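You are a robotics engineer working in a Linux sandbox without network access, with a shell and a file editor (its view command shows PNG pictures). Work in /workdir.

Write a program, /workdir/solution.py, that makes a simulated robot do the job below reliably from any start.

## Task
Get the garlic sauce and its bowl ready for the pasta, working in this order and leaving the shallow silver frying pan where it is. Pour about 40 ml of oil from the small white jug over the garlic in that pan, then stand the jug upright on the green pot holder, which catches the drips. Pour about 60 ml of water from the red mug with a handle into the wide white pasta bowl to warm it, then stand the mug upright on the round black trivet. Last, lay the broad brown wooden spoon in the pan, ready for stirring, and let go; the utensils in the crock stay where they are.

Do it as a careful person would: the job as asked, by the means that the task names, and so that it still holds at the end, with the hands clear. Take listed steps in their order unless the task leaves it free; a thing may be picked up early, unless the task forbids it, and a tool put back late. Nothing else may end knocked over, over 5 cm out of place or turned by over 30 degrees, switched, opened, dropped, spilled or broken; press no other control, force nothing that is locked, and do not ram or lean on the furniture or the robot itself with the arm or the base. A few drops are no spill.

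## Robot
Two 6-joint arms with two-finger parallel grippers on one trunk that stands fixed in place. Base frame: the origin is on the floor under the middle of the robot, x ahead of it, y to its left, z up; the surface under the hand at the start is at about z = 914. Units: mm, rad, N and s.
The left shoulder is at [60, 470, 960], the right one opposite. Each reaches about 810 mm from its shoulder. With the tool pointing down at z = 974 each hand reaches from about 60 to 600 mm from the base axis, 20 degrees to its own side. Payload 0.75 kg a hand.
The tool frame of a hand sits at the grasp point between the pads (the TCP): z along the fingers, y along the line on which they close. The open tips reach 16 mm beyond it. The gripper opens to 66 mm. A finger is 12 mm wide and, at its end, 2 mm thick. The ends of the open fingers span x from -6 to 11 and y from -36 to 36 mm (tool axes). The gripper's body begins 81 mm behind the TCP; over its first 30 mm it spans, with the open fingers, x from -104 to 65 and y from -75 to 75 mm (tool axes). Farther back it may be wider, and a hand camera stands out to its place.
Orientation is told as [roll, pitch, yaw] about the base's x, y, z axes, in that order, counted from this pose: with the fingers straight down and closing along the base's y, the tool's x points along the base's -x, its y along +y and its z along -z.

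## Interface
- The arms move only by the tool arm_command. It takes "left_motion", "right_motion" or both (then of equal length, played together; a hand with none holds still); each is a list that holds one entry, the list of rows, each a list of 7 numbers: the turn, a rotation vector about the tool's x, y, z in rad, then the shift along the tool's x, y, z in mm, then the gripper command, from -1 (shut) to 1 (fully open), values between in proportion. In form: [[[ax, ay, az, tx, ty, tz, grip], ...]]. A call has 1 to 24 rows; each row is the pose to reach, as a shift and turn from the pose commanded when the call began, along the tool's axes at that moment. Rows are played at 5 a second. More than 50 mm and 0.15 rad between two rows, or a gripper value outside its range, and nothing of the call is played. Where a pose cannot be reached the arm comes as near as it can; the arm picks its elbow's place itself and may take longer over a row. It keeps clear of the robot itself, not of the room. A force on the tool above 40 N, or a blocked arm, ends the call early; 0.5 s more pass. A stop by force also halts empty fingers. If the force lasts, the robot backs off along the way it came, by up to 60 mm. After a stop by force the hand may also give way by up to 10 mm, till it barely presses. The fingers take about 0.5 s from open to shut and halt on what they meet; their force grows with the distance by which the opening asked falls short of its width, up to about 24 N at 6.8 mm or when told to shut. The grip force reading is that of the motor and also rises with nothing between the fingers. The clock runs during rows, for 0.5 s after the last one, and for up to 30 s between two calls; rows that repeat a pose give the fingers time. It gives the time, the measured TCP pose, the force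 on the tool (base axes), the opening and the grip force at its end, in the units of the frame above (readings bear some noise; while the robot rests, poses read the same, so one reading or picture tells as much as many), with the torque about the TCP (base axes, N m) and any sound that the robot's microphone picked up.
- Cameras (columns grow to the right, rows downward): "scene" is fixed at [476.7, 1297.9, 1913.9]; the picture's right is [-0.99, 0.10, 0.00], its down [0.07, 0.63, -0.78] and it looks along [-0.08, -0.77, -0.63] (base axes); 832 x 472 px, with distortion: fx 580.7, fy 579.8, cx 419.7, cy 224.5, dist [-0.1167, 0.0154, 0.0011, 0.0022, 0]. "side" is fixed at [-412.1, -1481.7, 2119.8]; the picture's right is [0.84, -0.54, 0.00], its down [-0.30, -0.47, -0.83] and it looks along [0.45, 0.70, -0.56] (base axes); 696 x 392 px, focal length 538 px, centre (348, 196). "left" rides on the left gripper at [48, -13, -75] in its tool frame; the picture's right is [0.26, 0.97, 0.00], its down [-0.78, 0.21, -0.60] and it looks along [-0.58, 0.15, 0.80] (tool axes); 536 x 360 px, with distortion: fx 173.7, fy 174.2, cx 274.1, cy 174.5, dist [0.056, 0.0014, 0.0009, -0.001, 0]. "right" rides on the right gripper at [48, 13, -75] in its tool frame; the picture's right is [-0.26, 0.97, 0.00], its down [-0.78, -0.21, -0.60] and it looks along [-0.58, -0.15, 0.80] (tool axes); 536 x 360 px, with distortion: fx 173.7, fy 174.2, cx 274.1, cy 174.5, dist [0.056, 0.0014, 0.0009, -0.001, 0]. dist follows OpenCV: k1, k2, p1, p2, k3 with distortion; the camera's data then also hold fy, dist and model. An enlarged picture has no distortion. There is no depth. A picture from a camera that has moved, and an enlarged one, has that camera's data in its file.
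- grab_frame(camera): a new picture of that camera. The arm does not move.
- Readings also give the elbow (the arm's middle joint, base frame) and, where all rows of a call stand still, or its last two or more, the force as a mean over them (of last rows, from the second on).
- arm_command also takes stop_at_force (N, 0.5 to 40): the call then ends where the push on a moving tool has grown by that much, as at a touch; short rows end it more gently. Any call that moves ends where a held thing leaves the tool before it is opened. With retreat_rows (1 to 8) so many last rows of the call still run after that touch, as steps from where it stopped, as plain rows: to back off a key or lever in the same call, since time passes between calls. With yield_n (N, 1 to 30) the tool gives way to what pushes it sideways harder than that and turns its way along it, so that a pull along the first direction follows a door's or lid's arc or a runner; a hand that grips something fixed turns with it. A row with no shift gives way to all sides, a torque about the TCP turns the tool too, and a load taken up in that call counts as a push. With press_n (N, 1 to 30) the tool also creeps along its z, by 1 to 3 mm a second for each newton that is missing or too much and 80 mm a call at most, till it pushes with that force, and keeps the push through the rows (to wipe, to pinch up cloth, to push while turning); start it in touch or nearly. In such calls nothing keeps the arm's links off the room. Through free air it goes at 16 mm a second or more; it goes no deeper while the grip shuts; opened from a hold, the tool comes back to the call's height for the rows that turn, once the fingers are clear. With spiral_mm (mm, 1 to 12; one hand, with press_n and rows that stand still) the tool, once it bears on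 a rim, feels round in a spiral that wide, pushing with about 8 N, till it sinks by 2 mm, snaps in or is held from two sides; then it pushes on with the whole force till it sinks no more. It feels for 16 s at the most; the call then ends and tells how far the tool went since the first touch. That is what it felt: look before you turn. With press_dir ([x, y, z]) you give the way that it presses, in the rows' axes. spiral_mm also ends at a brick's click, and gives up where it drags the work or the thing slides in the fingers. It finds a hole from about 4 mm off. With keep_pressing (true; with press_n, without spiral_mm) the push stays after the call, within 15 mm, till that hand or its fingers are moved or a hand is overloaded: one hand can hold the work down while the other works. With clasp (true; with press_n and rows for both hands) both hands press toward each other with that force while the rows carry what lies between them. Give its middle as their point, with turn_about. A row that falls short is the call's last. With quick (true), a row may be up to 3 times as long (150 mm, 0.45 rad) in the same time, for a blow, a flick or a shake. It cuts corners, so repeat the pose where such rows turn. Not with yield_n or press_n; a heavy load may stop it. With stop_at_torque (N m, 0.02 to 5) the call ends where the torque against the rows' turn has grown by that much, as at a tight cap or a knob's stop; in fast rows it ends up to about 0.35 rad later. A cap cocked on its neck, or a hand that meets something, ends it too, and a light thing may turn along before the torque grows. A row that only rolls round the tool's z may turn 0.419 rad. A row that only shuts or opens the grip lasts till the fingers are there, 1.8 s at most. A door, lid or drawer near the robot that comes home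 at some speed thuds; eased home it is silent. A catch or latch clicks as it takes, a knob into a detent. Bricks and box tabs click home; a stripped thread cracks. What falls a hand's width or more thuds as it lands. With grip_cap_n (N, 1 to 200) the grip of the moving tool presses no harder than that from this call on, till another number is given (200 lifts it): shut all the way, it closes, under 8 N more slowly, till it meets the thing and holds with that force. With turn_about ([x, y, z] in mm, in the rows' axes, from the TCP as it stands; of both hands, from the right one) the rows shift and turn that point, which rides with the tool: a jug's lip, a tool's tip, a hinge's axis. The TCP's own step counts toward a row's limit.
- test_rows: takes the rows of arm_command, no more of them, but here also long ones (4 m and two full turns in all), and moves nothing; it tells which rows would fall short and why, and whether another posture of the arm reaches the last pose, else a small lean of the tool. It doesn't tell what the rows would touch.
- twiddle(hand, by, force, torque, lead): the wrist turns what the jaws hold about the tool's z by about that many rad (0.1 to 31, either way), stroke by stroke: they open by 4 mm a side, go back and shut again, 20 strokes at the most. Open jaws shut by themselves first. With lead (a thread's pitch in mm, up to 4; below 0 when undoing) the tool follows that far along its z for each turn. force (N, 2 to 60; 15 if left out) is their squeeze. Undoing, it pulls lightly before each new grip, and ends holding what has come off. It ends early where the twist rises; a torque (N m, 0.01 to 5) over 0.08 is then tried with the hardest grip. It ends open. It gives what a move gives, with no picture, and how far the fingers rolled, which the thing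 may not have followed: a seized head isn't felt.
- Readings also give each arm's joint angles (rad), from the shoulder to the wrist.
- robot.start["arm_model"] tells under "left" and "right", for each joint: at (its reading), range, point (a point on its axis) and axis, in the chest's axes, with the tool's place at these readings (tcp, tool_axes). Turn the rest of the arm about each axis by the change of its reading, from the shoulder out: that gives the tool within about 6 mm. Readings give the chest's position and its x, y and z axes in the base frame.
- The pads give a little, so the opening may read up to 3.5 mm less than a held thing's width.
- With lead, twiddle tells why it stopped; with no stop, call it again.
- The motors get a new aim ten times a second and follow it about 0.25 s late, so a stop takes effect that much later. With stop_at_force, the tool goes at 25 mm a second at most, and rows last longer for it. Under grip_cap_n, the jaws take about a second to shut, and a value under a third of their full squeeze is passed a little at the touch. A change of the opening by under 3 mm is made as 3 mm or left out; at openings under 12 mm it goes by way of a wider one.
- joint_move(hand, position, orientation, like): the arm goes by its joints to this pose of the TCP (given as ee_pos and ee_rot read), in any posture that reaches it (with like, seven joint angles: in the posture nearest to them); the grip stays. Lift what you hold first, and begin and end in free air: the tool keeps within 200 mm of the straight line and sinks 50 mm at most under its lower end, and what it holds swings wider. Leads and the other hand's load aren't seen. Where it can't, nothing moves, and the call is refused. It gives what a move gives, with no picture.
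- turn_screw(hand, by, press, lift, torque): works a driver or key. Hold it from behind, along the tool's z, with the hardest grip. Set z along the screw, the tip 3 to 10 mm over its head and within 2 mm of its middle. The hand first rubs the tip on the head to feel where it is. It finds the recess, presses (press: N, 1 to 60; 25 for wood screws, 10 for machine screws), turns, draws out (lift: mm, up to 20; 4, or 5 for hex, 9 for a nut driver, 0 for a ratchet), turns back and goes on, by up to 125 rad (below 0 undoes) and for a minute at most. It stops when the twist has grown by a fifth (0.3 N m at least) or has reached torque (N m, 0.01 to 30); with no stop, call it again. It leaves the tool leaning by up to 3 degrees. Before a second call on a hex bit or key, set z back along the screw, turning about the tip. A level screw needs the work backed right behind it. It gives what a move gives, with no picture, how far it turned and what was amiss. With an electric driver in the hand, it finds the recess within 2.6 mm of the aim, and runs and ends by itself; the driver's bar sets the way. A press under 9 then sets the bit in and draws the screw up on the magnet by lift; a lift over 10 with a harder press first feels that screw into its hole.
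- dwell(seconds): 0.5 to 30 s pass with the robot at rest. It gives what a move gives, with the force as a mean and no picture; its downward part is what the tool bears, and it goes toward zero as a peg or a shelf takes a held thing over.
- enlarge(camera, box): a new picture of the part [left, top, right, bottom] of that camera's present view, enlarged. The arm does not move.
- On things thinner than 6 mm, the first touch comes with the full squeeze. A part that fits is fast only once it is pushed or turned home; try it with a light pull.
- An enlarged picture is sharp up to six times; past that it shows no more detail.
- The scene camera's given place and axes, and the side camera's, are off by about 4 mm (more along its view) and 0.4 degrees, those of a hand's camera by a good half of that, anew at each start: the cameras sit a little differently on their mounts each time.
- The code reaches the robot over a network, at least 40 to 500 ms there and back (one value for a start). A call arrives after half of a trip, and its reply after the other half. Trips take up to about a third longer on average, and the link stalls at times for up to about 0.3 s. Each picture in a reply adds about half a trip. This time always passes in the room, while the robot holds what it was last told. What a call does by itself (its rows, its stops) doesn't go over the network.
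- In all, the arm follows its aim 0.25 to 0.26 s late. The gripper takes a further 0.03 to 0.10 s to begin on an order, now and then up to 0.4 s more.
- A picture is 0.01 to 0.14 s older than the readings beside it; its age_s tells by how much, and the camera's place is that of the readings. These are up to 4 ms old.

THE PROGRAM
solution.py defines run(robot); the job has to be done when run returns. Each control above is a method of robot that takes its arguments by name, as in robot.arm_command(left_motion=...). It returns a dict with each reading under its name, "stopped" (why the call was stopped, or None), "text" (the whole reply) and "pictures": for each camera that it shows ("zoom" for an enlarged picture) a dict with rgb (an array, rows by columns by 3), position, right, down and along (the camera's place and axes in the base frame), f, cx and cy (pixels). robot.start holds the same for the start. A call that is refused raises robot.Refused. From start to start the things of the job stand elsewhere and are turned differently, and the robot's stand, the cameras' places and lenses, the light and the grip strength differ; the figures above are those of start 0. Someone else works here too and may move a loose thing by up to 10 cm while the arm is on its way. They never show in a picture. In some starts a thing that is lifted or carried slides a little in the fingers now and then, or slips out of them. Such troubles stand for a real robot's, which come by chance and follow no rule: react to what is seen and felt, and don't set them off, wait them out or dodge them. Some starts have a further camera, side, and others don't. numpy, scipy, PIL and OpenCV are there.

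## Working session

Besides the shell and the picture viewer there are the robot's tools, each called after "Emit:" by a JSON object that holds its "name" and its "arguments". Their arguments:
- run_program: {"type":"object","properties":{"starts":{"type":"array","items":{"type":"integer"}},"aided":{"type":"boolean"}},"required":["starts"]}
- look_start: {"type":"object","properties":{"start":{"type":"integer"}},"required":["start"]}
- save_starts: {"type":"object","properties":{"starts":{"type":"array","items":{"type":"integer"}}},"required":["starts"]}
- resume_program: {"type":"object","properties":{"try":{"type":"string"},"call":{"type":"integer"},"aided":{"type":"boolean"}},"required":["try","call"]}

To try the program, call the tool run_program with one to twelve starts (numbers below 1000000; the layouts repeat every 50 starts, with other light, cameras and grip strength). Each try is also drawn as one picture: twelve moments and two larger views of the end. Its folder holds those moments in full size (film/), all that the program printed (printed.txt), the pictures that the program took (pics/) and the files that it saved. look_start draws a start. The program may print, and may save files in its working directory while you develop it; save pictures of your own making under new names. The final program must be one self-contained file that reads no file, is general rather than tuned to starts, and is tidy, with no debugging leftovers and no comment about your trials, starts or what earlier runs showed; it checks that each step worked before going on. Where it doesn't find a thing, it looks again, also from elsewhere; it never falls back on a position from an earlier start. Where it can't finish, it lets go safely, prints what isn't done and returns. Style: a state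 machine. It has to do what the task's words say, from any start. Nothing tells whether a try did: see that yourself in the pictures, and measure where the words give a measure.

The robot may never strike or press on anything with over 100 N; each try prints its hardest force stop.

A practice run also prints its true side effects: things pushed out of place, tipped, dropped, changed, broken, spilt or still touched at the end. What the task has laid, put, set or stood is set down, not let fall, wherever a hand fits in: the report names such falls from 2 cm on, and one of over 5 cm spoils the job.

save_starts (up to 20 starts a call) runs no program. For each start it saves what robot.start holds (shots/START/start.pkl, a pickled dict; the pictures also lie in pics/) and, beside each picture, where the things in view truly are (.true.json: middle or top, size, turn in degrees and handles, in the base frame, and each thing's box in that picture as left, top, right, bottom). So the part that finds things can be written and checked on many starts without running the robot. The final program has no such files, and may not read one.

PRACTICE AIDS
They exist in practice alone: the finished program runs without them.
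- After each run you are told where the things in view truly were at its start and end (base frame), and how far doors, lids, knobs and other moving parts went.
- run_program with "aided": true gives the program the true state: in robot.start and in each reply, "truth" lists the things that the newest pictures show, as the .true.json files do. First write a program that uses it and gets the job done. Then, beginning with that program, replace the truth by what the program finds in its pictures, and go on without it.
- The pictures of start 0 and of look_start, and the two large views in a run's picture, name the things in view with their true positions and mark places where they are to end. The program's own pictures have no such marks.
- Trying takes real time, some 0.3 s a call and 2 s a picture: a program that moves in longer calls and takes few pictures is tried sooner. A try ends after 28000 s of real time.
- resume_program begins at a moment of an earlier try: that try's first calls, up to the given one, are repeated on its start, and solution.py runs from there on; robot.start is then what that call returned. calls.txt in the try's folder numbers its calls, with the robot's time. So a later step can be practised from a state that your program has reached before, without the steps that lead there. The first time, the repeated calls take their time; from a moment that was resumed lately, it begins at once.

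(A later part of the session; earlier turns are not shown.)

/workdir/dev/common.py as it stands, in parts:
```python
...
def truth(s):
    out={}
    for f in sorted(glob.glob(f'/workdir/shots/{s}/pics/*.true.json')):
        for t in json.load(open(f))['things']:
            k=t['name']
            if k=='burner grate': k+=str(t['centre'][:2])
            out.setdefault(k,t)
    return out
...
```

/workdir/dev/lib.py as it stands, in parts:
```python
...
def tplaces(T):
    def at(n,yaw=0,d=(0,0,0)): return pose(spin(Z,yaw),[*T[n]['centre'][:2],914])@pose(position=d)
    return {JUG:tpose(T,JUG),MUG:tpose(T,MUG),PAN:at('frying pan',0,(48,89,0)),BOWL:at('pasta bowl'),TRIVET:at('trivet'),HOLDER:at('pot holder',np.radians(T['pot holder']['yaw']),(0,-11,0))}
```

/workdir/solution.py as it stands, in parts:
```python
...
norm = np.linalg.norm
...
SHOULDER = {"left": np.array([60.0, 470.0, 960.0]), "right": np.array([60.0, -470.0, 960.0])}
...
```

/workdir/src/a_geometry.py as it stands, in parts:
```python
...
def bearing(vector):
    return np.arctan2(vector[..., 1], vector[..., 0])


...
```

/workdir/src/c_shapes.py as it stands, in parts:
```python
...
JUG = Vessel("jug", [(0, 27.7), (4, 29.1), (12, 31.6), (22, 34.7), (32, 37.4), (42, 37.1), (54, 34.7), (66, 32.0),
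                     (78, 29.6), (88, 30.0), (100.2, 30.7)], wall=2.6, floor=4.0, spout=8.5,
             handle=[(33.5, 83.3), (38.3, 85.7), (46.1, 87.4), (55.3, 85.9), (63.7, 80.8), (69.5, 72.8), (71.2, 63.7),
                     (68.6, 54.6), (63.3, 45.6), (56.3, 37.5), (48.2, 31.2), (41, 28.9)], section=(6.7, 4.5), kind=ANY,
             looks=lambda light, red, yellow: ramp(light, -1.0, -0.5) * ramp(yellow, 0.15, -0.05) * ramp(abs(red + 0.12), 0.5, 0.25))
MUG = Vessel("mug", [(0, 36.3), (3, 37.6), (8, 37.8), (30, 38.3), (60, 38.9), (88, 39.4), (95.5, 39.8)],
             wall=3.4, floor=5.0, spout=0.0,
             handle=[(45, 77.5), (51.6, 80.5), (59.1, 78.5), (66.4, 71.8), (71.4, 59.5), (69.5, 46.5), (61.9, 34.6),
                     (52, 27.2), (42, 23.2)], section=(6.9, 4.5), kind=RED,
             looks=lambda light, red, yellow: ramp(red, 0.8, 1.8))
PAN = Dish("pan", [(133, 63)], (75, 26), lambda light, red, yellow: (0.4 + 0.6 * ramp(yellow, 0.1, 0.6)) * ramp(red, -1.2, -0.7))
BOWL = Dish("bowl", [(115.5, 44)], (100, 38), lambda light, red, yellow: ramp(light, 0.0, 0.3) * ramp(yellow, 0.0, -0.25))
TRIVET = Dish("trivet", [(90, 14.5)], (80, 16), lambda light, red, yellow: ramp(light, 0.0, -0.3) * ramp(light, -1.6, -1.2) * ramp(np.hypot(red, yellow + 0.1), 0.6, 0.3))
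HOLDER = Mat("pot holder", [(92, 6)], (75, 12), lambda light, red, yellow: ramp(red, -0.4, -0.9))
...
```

```bash
cd /workdir; cat src/e_arm.py src/f_plan.py
```

```text
# ---------------------------------------------------------------- arms

class Link:
    """The robot and its newest readings."""

    def __init__(self, robot):
        self.robot, self.readings = robot, robot.start

    def move(self, control, **arguments):
        self.readings = getattr(self.robot, control)(**arguments)
        return self.readings.get("stopped")

    def picture(self, camera, box=None):
        reply = self.robot.grab_frame(camera=camera) if box is None else self.robot.enlarge(camera=camera, box=box)
        return Picture(reply["pictures"][camera if box is None else "zoom"])


def box_around(picture, points, margin):
    pixels = picture.project(points)
    corners = np.clip([pixels.min(0) - margin, pixels.max(0) + margin], [[0, 0], [20, 20]], [picture.size - 20, picture.size])
    return corners.astype(int).ravel().tolist()


class Arm:
    """One arm, commanded in true poses. The joints read wrong by constant offsets, which it learns from pictures."""
    ERROR_SPREAD = np.r_[[0.05] * 6, [0.008] * 3, [3.0] * 3, [4.0] * 3]    # joints, tool turn, tool shift, base shift

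    def __init__(self, link, side):
        self.link, self.side, self.grip = link, side, 1.0
        self.errors, self.sightings, self.line_views = np.zeros(15), [], []
        self.view = Picture(link.readings["pictures"][side])
        self.command, self.sag = self.read_pose, np.zeros(6)
        self.mount = inv(self.read_pose) @ self.view.pose

    @property
    def read_pose(self):
        angles, position = (self.link.readings[f"{self.side}_ee_{key}"] for key in ("rot", "pos"))
        return pose(Rotation.from_euler("xyz", angles).as_matrix() @ DOWN, position)

    @property
    def joints(self):
        coarse = np.delete(np.array(self.link.readings[f"{self.side}_joint angles"], float), 2)
        fine = inverse_kinematics(self.side, self.read_pose, np.zeros(6))[0]
        return fine if abs(fine - coarse).max() < 0.03 else coarse

    @property
    def gap(self):
        return self.link.readings[f"{self.side}_finger_gap"]

    @property
    def tool(self):
        return self.tool_at(self.joints)

    def tool_at(self, joints, errors=None):
        errors = self.errors if errors is None else errors
        tool = forward_kinematics(self.side, joints + errors[..., :6])[0] @ pose(rot(errors[..., 6:9]), errors[..., 9:12])
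        return shifted(tool, errors[..., 12:])

    def joints_for(self, tools):
        ideal = shifted(tools, -self.errors[12:]) @ inv(pose(rot(self.errors[6:9]), self.errors[9:12]))
        return inverse_kinematics(self.side, ideal, self.errors[:6])

    # learning the errors

    def sight(self, picture, seen, known, doubt):
        """Learn from a frame that lies at `known` and showed at `seen` in this picture."""
        self.sightings.append((self.joints, self.mount @ inv(picture.pose) @ seen, known, np.asarray(doubt, float)))
        self.fit_errors()

    def sight_lines(self, picture):
        lines, lengths = straight_lines(picture)
        self.line_views.append((self.joints, lines, line_spread(lengths)))

    def search_errors(self):
        """Find the offsets that make the room's edges run along its three directions in all views."""
        random = np.random.default_rng(0)
        trials = random.normal(size=(4000, 15)) * self.ERROR_SPREAD
        for blur in (0.04, 0.025, 0.015, 0.01, 0.005):
            score = -1.5 * ((trials / self.ERROR_SPREAD) ** 2).sum(1)
            for joints, lines, spread in self.line_views:
                misses = line_errors(lines, (self.tool_at(joints, trials) @ self.mount)[:, :3, :3])
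                score += (np.exp(-0.5 * misses ** 2 / (spread ** 2 + blur ** 2)) / np.sqrt(spread / 0.02)).sum(1)
            best = trials[np.argsort(-score)[:30]]
            trials = np.vstack([best, np.repeat(best, 30, 0) + random.normal(size=(900, 15)) * self.ERROR_SPREAD * blur * 10])
        self.errors = np.r_[best[0, :9], np.zeros(6)]
        self.fit_errors()

    def fit_errors(self):
        def residuals(scaled):
            errors = scaled * self.ERROR_SPREAD
            parts = [scaled]
            for joints, lines, spread in self.line_views:
                tool = self.tool_at(joints, errors)
                misses = line_errors(lines, (tool @ self.mount)[:3, :3]) / spread
                parts += [0.4 * misses / np.sqrt(1 + misses ** 2 / 2), (tool - self.tool_at(joints, 0 * errors))[:3, 3] / 20]
            for joints, in_tool, known, doubt in self.sightings:
                misses = difference(self.tool_at(joints, errors) @ in_tool, known) / doubt
                parts.append(misses / np.sqrt(1 + (misses ** 2).sum() / 25))
            return np.concatenate(parts)

        self.errors = least_squares(residuals, self.errors / self.ERROR_SPREAD, max_nfev=25).x * self.ERROR_SPREAD

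    # pictures

    def picture(self, points=None):
        """A picture from the hand at its true pose; with points, an enlarged one around them."""
        tool, gap = self.tool, self.gap
        self.view.pose = tool @ self.mount
        picture = self.link.picture(self.side, None if points is None else box_around(self.view, points, 14))
        picture.pose = tool @ inv(self.read_pose) @ picture.pose
        picture.hidden = lambda p: behind_fingers(apply(inv(tool), p), self.mount[:3, 3], gap)
        return picture

    # motion

    def swing(self, joints):
        """Go by the joints to a posture, through free air."""
        self.command, self.sag = forward_kinematics(self.side, joints)[0], np.zeros(6)
        angles = Rotation.from_matrix(self.command[:3, :3] @ DOWN).as_euler("xyz")
        try:
            stopped = self.link.move("joint_move", hand=self.side, position=self.command[:3, 3].tolist(),
                                     orientation=angles.tolist(), like=np.insert(joints, 2, 0).tolist())
        except self.link.robot.Refused as refusal:
            stopped = str(refusal)
        if stopped:
            self.command = self.read_pose
            raise Trouble(f"the {self.side} arm did not get through: {stopped}")

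    def play(self, commands, **options):
        """Play commanded poses as rows. Returns why the arm stopped early, if it did."""
        rows, last = [], self.command
        for command in commands:
            rows += list(between(last, command, 48, 0.145))
            last = command
        for first in range(0, len(rows), 24):
            steps = inv(self.command) @ np.array(rows[first:first + 24])
            motion = np.column_stack([rotvec(steps[:, :3, :3]), steps[:, :3, 3], np.full(len(steps), self.grip)])
            stopped = self.link.move("arm_command", **{f"{self.side}_motion": [motion.tolist()]}, **options)
            if stopped:
                self.command, self.sag = self.read_pose, np.zeros(6)
                return stopped
            self.command = self.command @ steps[-1]
        return None

    def follow(self, tools, **options):
        """Lead the tool through true poses, one a row."""
        joints, slack = self.joints_for(np.asarray(tools))
        if slack.min() < -0.05 or abs(np.diff(np.vstack([self.joints, joints]), axis=0)).max() > 1.0:
            raise Trouble(f"the way is out of the {self.side} arm's reach")
        return self.play(forward_kinematics(self.side, joints + self.sag)[0], **options)

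    def go(self, tools, mm=25, rad=0.1):
        """Straight moves through true poses, which must not be stopped."""
        way = [self.tool]
        for tool in np.reshape(tools, (-1, 4, 4)):
            way += list(between(way[-1], tool, mm, rad))
        stopped = self.follow(way[1:])
        if stopped:
            raise Trouble(f"the {self.side} arm was stopped: {stopped}")

    def settle(self, tool, mm=1.5, rad=0.01, tries=4):
        """Make up for the sag of the soft joints until the tool rests at the pose."""
        for _ in range(tries):
            miss = difference(self.tool, tool)
            if norm(miss[3:]) < mm and norm(miss[:3]) < rad:
                break
            self.sag = np.clip(self.sag + 0.8 * (self.joints_for(tool)[0] - self.joints), -0.15, 0.15)
            stopped = self.follow([tool] * 2)
            if stopped:
                raise Trouble(f"the {self.side} arm was stopped: {stopped}")

    def set_grip(self, opening, rows=3):
        self.grip = float(np.clip(opening / 33 - 1, -1, 1))
        return self.play([self.command] * rows)


# ---------------------------------------------------------------- planning

# Balls (x, y, z, radius) that cover the hand, in tool axes. The first six are the fingers.
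HAND_BALLS = np.array([(0, s * y, z, r) for y, z, r in ((16, 6, 11), (22, -22, 18), (28, -52, 26)) for s in (1, -1)]
                      + [(0, y, -95, 31) for y in (-50, -17, 17, 50)]
                      + [(-93, 0, -122, 37), (-55, 0, -112, 30), (54, 0, -95, 27), (0, 0, -135, 40), (0, 0, -175, 40),
                         (0, 0, -215, 45)], float)
# What stands tall behind the work, as blocks (x0, y0, x1, y1, radius, top) measured from the pan's middle:
# the pots on the back burners, their handles, and the things along the wall.
BACKGROUND = np.array([(222, 55, 222, -80, 118, 1065), (222, -435, 222, -435, 112, 1128), (93, -477, 93, -393, 10, 1048),
                       (222, 55, 183, 203, 22, 1062), (222, 55, 183, -227, 22, 1062), (243, 253, 243, 253, 45, 962),
                       (380, 200, 380, 1000, 110, 1110)], float)
PAN_HANDLE = np.array([-60, -115, -147, -277, 16, 1024], float)
Pour = namedtuple("Pour", "lip heading spot top pull")
Plan = namedtuple("Plan", "grasp pour place")


def blocks_of(shape, place):
    """The upright blocks with round ends that a thing takes up."""
    x, y, z = place[:3, 3]
    blocks = [(x, y, x, y, shape.reach, z + shape.height + 3)]
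    if isinstance(shape, Vessel):
        blocks.append((x, y, *apply(place, 68 * X)[:2], 9, z + shape.height - 7))
    if shape is PAN:
        blocks.append(PAN_HANDLE + [x, y, x, y, 0, 0])
    return blocks


def ball_clearance(centres, radii, blocks):
    """The least free distance of each set of balls from the counter and the blocks."""
    start, span = blocks[:, :2], blocks[:, 2:4] - blocks[:, :2]
    offset = centres[..., None, :2] - start
    along = np.clip((offset * span).sum(-1) / ((span ** 2).sum(-1) + 1e-9), 0, 1)
    aside, above = norm(offset - along[..., None] * span, axis=-1) - blocks[:, 4], centres[..., 2:] - blocks[:, 5]
    distance = np.where((aside > 0) & (above > 0), np.hypot(aside, above), np.maximum(aside, above))
    return (np.minimum(distance.min(-1), centres[..., 2] - COUNTER) - radii).min(-1)


def arm_clearance(side, joints, tools, blocks):
    elbow, wrist = np.moveaxis(forward_kinematics(side, joints)[1][..., 1:, None, :], -3, 0)
    forearm = elbow + np.array([[0.3], [0.55], [0.8]]) * (wrist - elbow)
    hand = apply(tools.reshape(-1, 4, 4), HAND_BALLS[:, :3]).reshape(tools.shape[:-2] + (-1, 3))
    own_body = norm((hand - SHOULDER[side])[..., :2], axis=-1).min(-1) - 130
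    return np.minimum(own_body, ball_clearance(np.concatenate([hand, forearm], -2), np.r_[HAND_BALLS[:, 3], [42] * 3], blocks))


def vessel_clearance(vessel, frames, blocks):
    rings = [polar(vessel.profile(height) - 6, around(10), height) for height in (6, 35, 65, vessel.height - 6)]
    centres = apply(frames.reshape(-1, 4, 4), np.vstack(rings + [vessel.handle[8:24:5]]))
    return ball_clearance(centres, 7, blocks).reshape(frames.shape[:-2])


def rim_pinch(vessel, azimuth, lean, flip):
    """The tool's pose, in the vessel's axes, with one finger inside the wall and one outside."""
    sine, cosine, depth = abs(np.sin(lean)), np.cos(lean), 24 - 10 * abs(lean)
    sunk = depth - 16 * cosine - 6 * sine
    behind = (sunk + 10 * sine) / (cosine - 0.25 * sine)
    front, back = 16 * sine + 6 * cosine, behind * sine + (10 + 0.25 * behind) * cosine
    radius = vessel.profile(vessel.height - 10) - vessel.wall / 2
    position = [radius - (front + back) ** 2 / radius / 24, np.sign(lean) * (back - front) / 2, vessel.height - sunk]
    return pose(spin(Z, azimuth)) @ pose(spin(X, lean) @ spin(Z, np.pi / 2) @ DOWN @ spin(Z, np.pi * flip), position)


def level_in_view(vessel, grasp, eye):
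    """How many points of the liquid's edge the hand's camera sees in the worse of a low and a high filling."""
    counts = []
    for level in vessel.levels:
        points, clear = vessel.waterline(level, apply(grasp, eye))
        counts.append((clear & ~behind_fingers(apply(inv(grasp), points), eye, 5)).sum())
    return min(counts)


def rim_pinches(vessel, eye):
    """All usable pinches, each with its cost and how much of the liquid it lets the camera see."""
    finger = np.array([(s * (6 + (16 - z) / 4), y, z) for s in (-1, 0, 1) for y in (-22, -12, -2, 2, 12, 22) for z in (16, 6, -4, -16)])
    pinches = []
    for lean in np.arange(-vessel.most_lean, vessel.most_lean + 0.01, 0.15):
        for flip in (0, 1):
            view = level_in_view(vessel, rim_pinch(vessel, 0.0, lean, flip), eye)
            for azimuth in around(36):
                grasp = rim_pinch(vessel, azimuth, lean, flip)
                beside_handle = norm(apply(grasp, finger)[:, None] - vessel.handle, axis=-1).min() > 12
                if beside_handle and (not vessel.spout or abs(azimuth) < 1.8):
                    cost = 3 * max(abs(lean) - 0.35, 0) + 3 * ramp(view, 30, 8) + 1.5 * abs(azimuth) * bool(vessel.spout)
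                    pinches.append((cost, grasp, view))
    return sorted(pinches, key=lambda pinch: pinch[0])


def tilted(vessel, pour, tilt):
    """The vessel's pose at a tilt: its lip over the spot, its lowest point just above the target's top."""
    lip, heading, spot, top, pull = (np.asarray(part) for part in pour)
    rotation = spin(Z, heading) @ spin(Y, tilt) @ spin(Z, -lip)
    heights = np.linspace(0, vessel.height, 11)
    edge = vessel.radius(vessel.height, lip)
    drop = (np.multiply.outer(np.cos(tilt), vessel.height - heights)
            + np.asarray(np.sin(tilt))[..., None] * (vessel.profile(heights) - edge[..., None])).max(-1)
    position = spot * [1, 1, 0] + (top + np.maximum(drop, 20))[..., None] * Z + ramp(tilt, 0.6, 0.0)[..., None] * pull
    return pose(rotation, position - (rotation @ polar(edge, lip, vessel.height)[..., None])[..., 0])


class Planner:
    """Finds poses and ways for one arm among the things. `care` scales the margins that it demands."""

    def __init__(self, arm, blocks, care):
        self.arm, self.blocks, self.care = arm, np.array(blocks, float), care

    def homeward(self, position):
        return unit((SHOULDER[self.arm.side] - position) * [1, 1, 0])

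    def margin(self, tools, vessel=None, frames=None):
        """For each row of tool poses: 1 where all is roomy, below 0 where the row can't be passed through."""
        joints, slack = self.arm.joints_for(tools)
        steady = abs(np.diff(joints, axis=-2)).max((-1, -2), initial=0) < 0.7
        margin = np.array(np.where(steady, np.minimum((slack.min(-1) - 0.06 * self.care) / 0.4, 1), -1))
        open_rows = margin > 0
        if open_rows.any():
            free = arm_clearance(self.arm.side, joints[open_rows], tools[open_rows], self.blocks)
            if vessel:
                free = np.minimum(free, vessel_clearance(vessel, frames[open_rows], self.blocks) + 4)
            margin[open_rows] = np.minimum(margin[open_rows], (free.min(-1) - 8 - 6 * self.care) / 15)
        return margin

    def pours(self, vessel, grasp, target, place, last_tilt):
        """Ways to pour into the target with this grasp, the best first."""
        pinch = bearing(grasp[:3, 3])
        lips = [np.pi] if vessel.spout else [lip for lip in pinch + np.pi + np.linspace(-0.8, 0.8, 5) if abs(wrap(lip)) > 0.9]
        home, centre = self.homeward(place[:3, 3]), place[:3, 3]
        lip, heading, aside, pull = (a.reshape(-1, 1) for a in np.meshgrid(lips, around(36), target.aim, [0, 70, 140]))
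        spot = centre + aside[..., None] * home - polar(10, heading)
        top = COUNTER + target.height + 20 + 0 * lip
        options = Pour(lip, heading, spot, top, pull[..., None] * home)
        frames = tilted(vessel, options, np.linspace(0, last_tilt, 11))
        margin = self.margin(frames @ grasp, vessel, frames)
        cost = (aside / 25 + pull / 200 + 1.5 * abs(wrap(lip - pinch - np.pi)) * (not vessel.spout))[:, 0] - 1.5 * margin
        return [(cost[k], Pour(*(part[k, 0] for part in options))) for k in np.argsort(cost) if margin[k] > 0]

    def places(self, vessel, grasp, spots):
        """Ways to stand the vessel on one of the spots (x, y, z, cost), the best first."""
        spots, yaws = np.repeat(spots, 36, 0), np.tile(around(36), len(spots))
        frames = pose(spin(Z, yaws), spots[:, :3])
        margin = self.margin((frames @ grasp)[:, None])
        margin = np.minimum(margin, vessel_clearance(vessel, shifted(frames, 25 * Z), self.blocks) / 12 - 1)
        cost = spots[:, 3] - np.minimum(margin, 1)
        return [(cost[k], frames[k]) for k in np.argsort(cost) if margin[k] > 0]

    def route(self, vessel, grasp, start, end):
        """Poses that carry the vessel upright from start to end, over or round the things between."""
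        def raised(frame, height, pull):
            rise = max(height - frame[2, 3], 0)
            return shifted(frame, rise * Z + pull * self.homeward(frame[:3, 3]) * ramp(rise, 0, 40))

        for height in COUNTER + np.array([125, 90, 50]):
            for leave, arrive, bow in ((0, 0, 0), (50, 0, 0), (0, 50, 0), (60, 60, 0), (130, 0, 0), (0, 130, 0), (130, 130, 0),
                                       (40, 40, 90), (40, 40, -90)):
                first, last = raised(start, height, leave), raised(end, height, arrive)
                middle = nudged(first, difference(first, last) / 2)
                corners = [start, first, shifted(middle, bow * unit(np.cross(Z, (last - first)[:3, 3]))), last, end]
                frames = np.concatenate([between(a, b, 14, 0.07) for a, b in zip(corners, corners[1:])])
                lifted = frames.copy()
                lifted[:, 2, 3] = np.maximum(frames[:, 2, 3], COUNTER + 40)
                if self.margin((frames @ grasp)[None], vessel, lifted[None])[0] > 0:
                    return frames
        return None

    def plan(self, vessel, start, pinches, target, spots, last_tilt):
        """The cheapest grasp with which the vessel can be taken, poured from (if there is a target) and set down."""
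        best, least = None, np.inf
        own = np.array(blocks_of(vessel, start))
        for cost, grasp, view in pinches:
            if cost - 3.5 > least or (target and view < 8):
                continue
            tools = np.array([hover(start @ grasp), start @ grasp])
            margin = self.margin(tools[None])[0]
            if margin <= 0 or ball_clearance(apply(tools[1], HAND_BALLS[6:, :3]), HAND_BALLS[6:, 3], own) < 5:
                continue
            places = self.places(vessel, grasp, spots)
            pours = self.pours(vessel, grasp, *target, last_tilt) if target and places else [(0, None)]
            if places and pours and cost - margin + pours[0][0] + places[0][0] < least:
                found = self.linked(vessel, grasp, start, pours, places)
                if found and cost - margin + found[0] < least:
                    least, best = cost - margin + found[0], found[1]
        return least, best

    def linked(self, vessel, grasp, start, pours, places):
        for pour_cost, pour in pours[:12:2]:
            middle = start if pour is None else tilted(vessel, pour, 0.0)
            if pour is None or self.route(vessel, grasp, start, middle) is not None:
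                turn = [norm(difference(middle, place)[:3]) for _, place in places]
                for k in np.argsort([cost + 0.2 * angle for (cost, _), angle in zip(places, turn)])[:5]:
                    if self.route(vessel, grasp, middle, places[k][1]) is not None:
                        return pour_cost + places[k][0], Plan(grasp, pour, places[k][1])
        return None


def hover(tool, height=45):
    """The pose from which the fingers slide along their length to this one."""
    return shifted(tool, -tool[:3, 2] * height / max(-tool[2, 2], 0.6))
```

```bash
cd /workdir; cat dev/lib.py dev/common.py dev/hook.py dev/e5.py dev/mk.sh dev/t6.py; ls runs
```

```text
import sys,glob,pickle,time
sys.path.insert(0,'/workdir/dev')
for _f in sorted(glob.glob('/workdir/src/[a-y]_*.py')): exec(compile(open(_f).read(),_f,'exec'))
from common import *
np.set_printoptions(precision=2,suppress=True,linewidth=170)
def axis_of(t,off):
    a=np.radians(t['yaw']); return pose(spin(Z,a),[*(np.array(t['centre'][:2])-off*np.array([np.cos(a),np.sin(a)])),t['foot_top_z'][0]])
def tpose(T,v): return axis_of(T['milk jug'],17) if v is JUG else axis_of(T['mug'],19)
def dots(pic,P,col=(0,255,255),k=1,im=None,gam=.7):
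    if im is None: im=cv2.resize((255*(pic.rgb/255.)**gam).astype(np.uint8),None,fx=k,fy=k,interpolation=cv2.INTER_CUBIC)
    for u in pic.project(P):
        if np.abs(u).max()<5000: cv2.circle(im,tuple(np.round(((u+.5)*k-.5)*8).astype(int)),7,col,-1,cv2.LINE_AA,3)
    return im
def show(pic,shape,T,**kw): return dots(pic,visible_outline(pic,shape,T).points,**kw)
def runlog(pat):
    d=sorted(glob.glob('/workdir/runs/'+pat))[-1]; L=pickle.load(open(d+'/log.pkl','rb'))
    return L
def pic_of(l):
    d=dict(l['pic']); d['rgb']=cv2.imdecode(d['rgb'],1); return Picture(d)
def logtruth(L):
    T={}
    for l in L:
        for t in l['truth'] or []: T.setdefault(t['name'],t)
    return T
S10=[52,55,56,59,60,71,73,74,80,83]
class FakeLink:
    def __init__(s,L): s.L=L; s.cur=None
    def set(s,l): s.cur=l; s.readings=dict(l['read'])
    def picture(s,camera,box=None): return pic_of(s.cur)
def fake_arm(L,side):
    link=FakeLink(L); l=[l for l in L if l['camera']==side and not l['zoom']][0]; link.set(l); d=dict(l['pic']); d['rgb']=cv2.imdecode(d['rgb'],1)
    link.readings['pictures']={side:d}; return Arm(link,side)
def tplaces(T):
    def at(n,yaw=0,d=(0,0,0)): return pose(spin(Z,yaw),[*T[n]['centre'][:2],914])@pose(position=d)
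    return {JUG:tpose(T,JUG),MUG:tpose(T,MUG),PAN:at('frying pan',0,(48,89,0)),BOWL:at('pasta bowl'),TRIVET:at('trivet'),HOLDER:at('pot holder',np.radians(T['pot holder']['yaw']),(0,-11,0))}
import pickle, json, glob, os, numpy as np, cv2
def load(s):
    return pickle.load(open(f'/workdir/shots/{s}/start.pkl','rb'))
def truth(s):
    out={}
    for f in sorted(glob.glob(f'/workdir/shots/{s}/pics/*.true.json')):
        for t in json.load(open(f))['things']:
            k=t['name']
            if k=='burner grate': k+=str(t['centre'][:2])
            out.setdefault(k,t)
    return out
def starts():
    return sorted(int(os.path.basename(p)) for p in glob.glob('/workdir/shots/*'))
def save(name,rgb):
    cv2.imwrite('/workdir/viz/'+name,np.ascontiguousarray(rgb[:,:,::-1]))
def grid(ims,n):
    h=max(i.shape[0] for i in ims); w=max(i.shape[1] for i in ims)
    rows=(len(ims)+n-1)//n
    G=np.zeros((rows*h,n*w,3),np.uint8)
    for k,i in enumerate(ims):
        G[(k//n)*h:(k//n)*h+i.shape[0],(k%n)*w:(k%n)*w+i.shape[1]]=i
    return G
def label(im,t):
    im=np.ascontiguousarray(im).copy()
    cv2.putText(im,str(t),(5,18),0,0.6,(0,0,0),4); cv2.putText(im,str(t),(5,18),0,0.6,(0,255,255),1)
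    return im
def rd(p): return cv2.imread(p)[:,:,::-1].copy()
def rpic(p):
    d=json.load(open(p[:-4]+'.json')); d={k:(np.array(v) if isinstance(v,list) else v) for k,v in d.items()}; d['rgb']=rd(p); return d
def lastrun(k=-1): return sorted(glob.glob('/workdir/runs/*'))[k]
def rlog(k=-1):
    p=lastrun(k) if k<0 else glob.glob(f'/workdir/runs/{k:03d}_*')[0]
    return pickle.load(open(glob.glob(p+'/**/log.pkl',recursive=True)[0],'rb'))
def dlog(d): return pickle.load(open(glob.glob('/workdir/runs/'+d+'/log.pkl')[0],'rb'))

# ---- development hook
import pickle as _pk, time as _time
np.set_printoptions(precision=2,suppress=True,linewidth=170)
LOG=[]; STATE={'tag':'','truth':None,'arms':{}}
_pic0=Link.picture; _move0=Link.move
def _pic(self,camera,box=None):
    reply = self.robot.grab_frame(camera=camera) if box is None else self.robot.enlarge(camera=camera, box=box)
    d=dict(reply["pictures"][camera if box is None else "zoom"]); p=Picture(d)
    d['rgb']=cv2.imencode('.png',d['rgb'])[1]
    LOG.append(dict(tag=STATE['tag'],camera=camera,zoom=box is not None,pic=d,truth=reply.get('truth'),read={k:v for k,v in self.readings.items() if k not in('pictures','truth','text')},errors={s:a.errors.copy() for s,a in STATE['arms'].items()},mount={s:a.mount for s,a in STATE['arms'].items()}))
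    p.index=len(LOG)-1
    return p
Link.picture=_pic
_init0=Arm.__init__
def _init(self,link,side): _init0(self,link,side); STATE['arms'][side]=self
Arm.__init__=_init
def dump(): _pk.dump(LOG,open('log.pkl','wb'))
def truth_of(link): 
    return {t['name']:t for t in link.robot.dwell(seconds=.5)['truth']}
def axis_of(t,off):
    a=np.radians(t['yaw']); return pose(spin(Z,a),[*(np.array(t['centre'][:2])-off*np.array([np.cos(a),np.sin(a)])),t['foot_top_z'][0]])
PARK=np.array([-1.5,-0.6,1.7,0,1.7,0])
VIEWS=np.array([[0.1,-0.45,1.55,0,1.4,0],[0.75,-0.3,1.35,0.6,1.75,1.3],[0.65,-0.3,1.35,-0.6,1.75,-1.5],[0.5,-0.45,1.6,0.1,1.1,2.9],[0.9,-0.25,1.45,-0.3,1.0,-2.6]])
def run(robot):
    link=Link(robot); arms={s:Arm(link,s) for s in SHOULDER}
    for s,a in arms.items():
        for q in VIEWS:
            a.swing(q); STATE['tag']='cal'; a.picture()
        a.swing(PARK)
    T=truth_of(link)
    for c in ('scene','side'):
        STATE['tag']='wide'; p=link.picture(c); T.update({t['name']:t for t in LOG[-1]['truth']})
        for n,off in (('milk jug',17),('mug',19)):
            if n in T:
                STATE['tag']=n; O=axis_of(T[n],off); link.picture(c,box_around(p,apply(O,np.vstack([polar(80,around(8),z) for z in (10,100)])),0))
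    dump()
#!/bin/sh
cd /workdir; cat src/[a-y]_*.py dev/hook.py dev/$1 > solution.py; python3 -c "import ast;ast.parse(open('solution.py').read())"
from lib import *
a=fake_arm(runlog('010_start52'),'left')
eye=a.mount[:3,3]
for v in (JUG,MUG):
    print(v.name,[(l,round(v.volume(l))) for l in (15,20,30,40,50,60)],[(d,round(v.capacity(np.array([np.sin(np.radians(d)),0,np.cos(np.radians(d))])))) for d in range(40,100,5)])
    for flip in (0,1): print([(round(float(l),2),int(level_in_view(v,rim_pinch(v,0.,l,flip),eye))) for l in np.arange(-.9,.91,.15)])
PIN={v:rim_pinches(v,eye) for v in (JUG,MUG)}; print([len(p) for p in PIN.values()])
for s in [int(x) for x in sys.argv[1:]]:
    P=tplaces(truth(s)); x,y=P[PAN][:2,3]
    for v,tg,goal in ((JUG,PAN,HOLDER),(MUG,BOWL,TRIVET)):
        B=[b for sh,T in P.items() if sh is not v for b in blocks_of(sh,T)]+list(BACKGROUND+[x,y,x,y,0,0]); pl=Planner(a,B,1); t=time.time()
        c=P[goal][:3,3]; spots=np.array([[*(c+d*pl.homeward(c)+goal.top*Z),d/15] for d in (0,18,35)])
        cost,p=pl.plan(v,P[v],PIN[v],(tg,P[tg]),spots,1.42)
        if p is None: print(s,v.name,'none %.1fs'%(time.time()-t),'carry',pl.plan(v,P[v],PIN[v],None,spots,1.42)[0]); P[v]=pose(position=c); continue
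        G=p.grasp; print(s,v.name,'cost %.1f az %.0f lean %.2f view %d lip %.0f head %.0f aside %.0f pull %.0f place off %.0f  %.1fs'%(cost,np.degrees(bearing(G[:3,3])),np.arccos(-G[2,2]),level_in_view(v,G,eye),np.degrees(wrap(p.pour.lip-bearing(G[:3,3]))),np.degrees(p.pour.heading),norm((p.pour.spot+polar(10,p.pour.heading)-P[tg][:3,3])[:2]),norm(p.pour.pull),norm((p.place[:3,3]-c)[:2]),time.time()-t)); P[v]=p.place
003_start0
004_start1
005_start8
006_start8
007_start1
007_start17
008_start17
008_start3
009_start17
009_start3
010_start52
010_start55
010_start56
010_start59
010_start60
010_start71
010_start73
010_start74
010_start80
010_start83
```

View /workdir/start0/pics/000_scene.png

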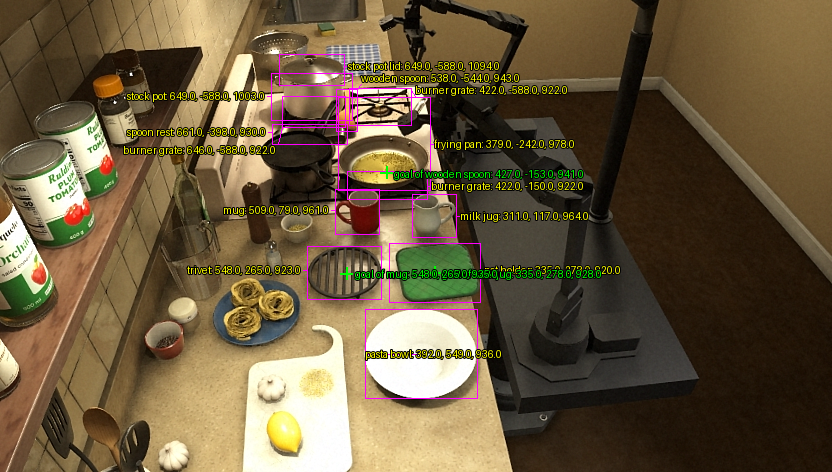

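```bash
cd /workdir/dev; export OMP_NUM_THREADS=1; cat > t7.py <<'E'
from lib import *
R=[]
for s in range(40):
    P=tplaces(truth(s)); d=lambda sh,side: norm((P[sh][:3,3]-SHOULDER[side])[:2])
    R.append((d(PAN,'left'),s,d(JUG,'left'),d(MUG,'left'),d(HOLDER,'left'),d(TRIVET,'left'),d(BOWL,'left'),d(PAN,'right'),d(JUG,'right'),d(HOLDER,'right'),*P[PAN][:2,3],np.degrees(bearing(P[JUG][:3,0])),np.degrees(bearing(P[MUG][:3,0]))))
print('Lpan s Ljug Lmug Lhold Ltriv Lbowl | Rpan Rjug Rhold | pan xy, yaws')
for r in sorted(R): print(' '.join('%5.0f'%x for x in r))
E
python3 t7.py
```

```text
Lpan s Ljug Lmug Lhold Ltriv Lbowl | Rpan Rjug Rhold | pan xy, yaws
  639     9   378   535   303   508   356   555   737   898   427   -53   -22    -3
  639    31   377   508   303   508   376   555   725   898   427   -53    31   -32
  669     4   462   575   351   557   445   590   756   915   477   -53     6    -4
  669     8   390   595   352   557   409   590   725   919   477   -53     0   171
  669    11   399   603   351   557   411   590   765   915   477   -53  -107  -178
  669    13   435   532   332   557   394   590   750   919   477   -53   -90   -90
  669    20   440   556   351   557   417   590   776   915   477   -53   166    -7
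  669    22   382   580   351   557   397   590   747   915   477   -53   -96    10
  669    37   379   514   351   557   394   590   726   915   477   -53    15   -33
  680     1   409   544   321   519   365   519   670   851   427  -103    -6   156
  680    10   469   554   337   519   334   519   696   830   427  -103    14   -94
  680    17   405   499   321   519   305   519   697   851   427  -103  -153    -2
  680    35   419   545   321   519   336   519   672   851   427  -103    36  -166
  701    12   454   601   399   607   505   626   754   935   527   -53   164   100
  701    21   426   577   399   607   460   626   773   935   527   -53    -1   -90
  701    34   419   669   399   607   448   626   758   935   527   -53    17   174
  709     3   440   572   367   568   374   555   705   869   477  -103  -165  -178
  709     5   472   557   367   568   368   555   729   869   477  -103   160   -90
  709     6   433   562   367   568   373   555   699   869   477  -103   169    92
  709     7   437   607   342   568   415   555   715   851   477  -103    -6  -169
  709    14   468   594   367   568   387   555   706   869   477  -103   -90     7
  709    15   447   578   367   568   396   555   727   869   477  -103  -173   165
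  709    18   473   598   363   568   384   555   740   900   477  -103   170  -152
  709    19   454   590   367   568   390   555   727   869   477  -103  -155   -28
  709    23   431   615   367   568   411   555   707   869   477  -103  -151  -167
  709    27   454   575   359   568   388   555   701   849   477  -103   -12   -97
  709    28   463   588   367   568   382   555   733   869   477  -103   176   -18
  709    29   497   590   363   568   407   555   716   893   477  -103    92    15
  709    32   454   610   367   568   380   555   690   869   477  -103    37   158
  709    36   460   557   367   568   400   555   678   869   477  -103   174   -90
  709    38   458   612   367   568   378   555   682   869   477  -103   172   137
  723     0   442   581   327   529   341   485   646   793   427  -153  -176    -1
  723    16   480   534   346   535   355   485   635   804   427  -153   157   -84
  723    26   471   591   346   535   329   485   664   804   427  -153   -87  -162
  723    33   454   584   346   535   335   485   621   804   427  -153    12   -20
  739    39   511   625   413   616   475   594   718   890   527  -103     9  -102
  792    25   520   617   415   600   354   495   601   778   477  -203    16     1
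  842     2   613   725   525   725   507   650   778   895   627  -153   178    13
  849    30   573   710   500   693   479   582   688   826   577  -203   178   -80
  861    24   548   678   485   666   408   515   587   758   527  -253   -92    -1
```

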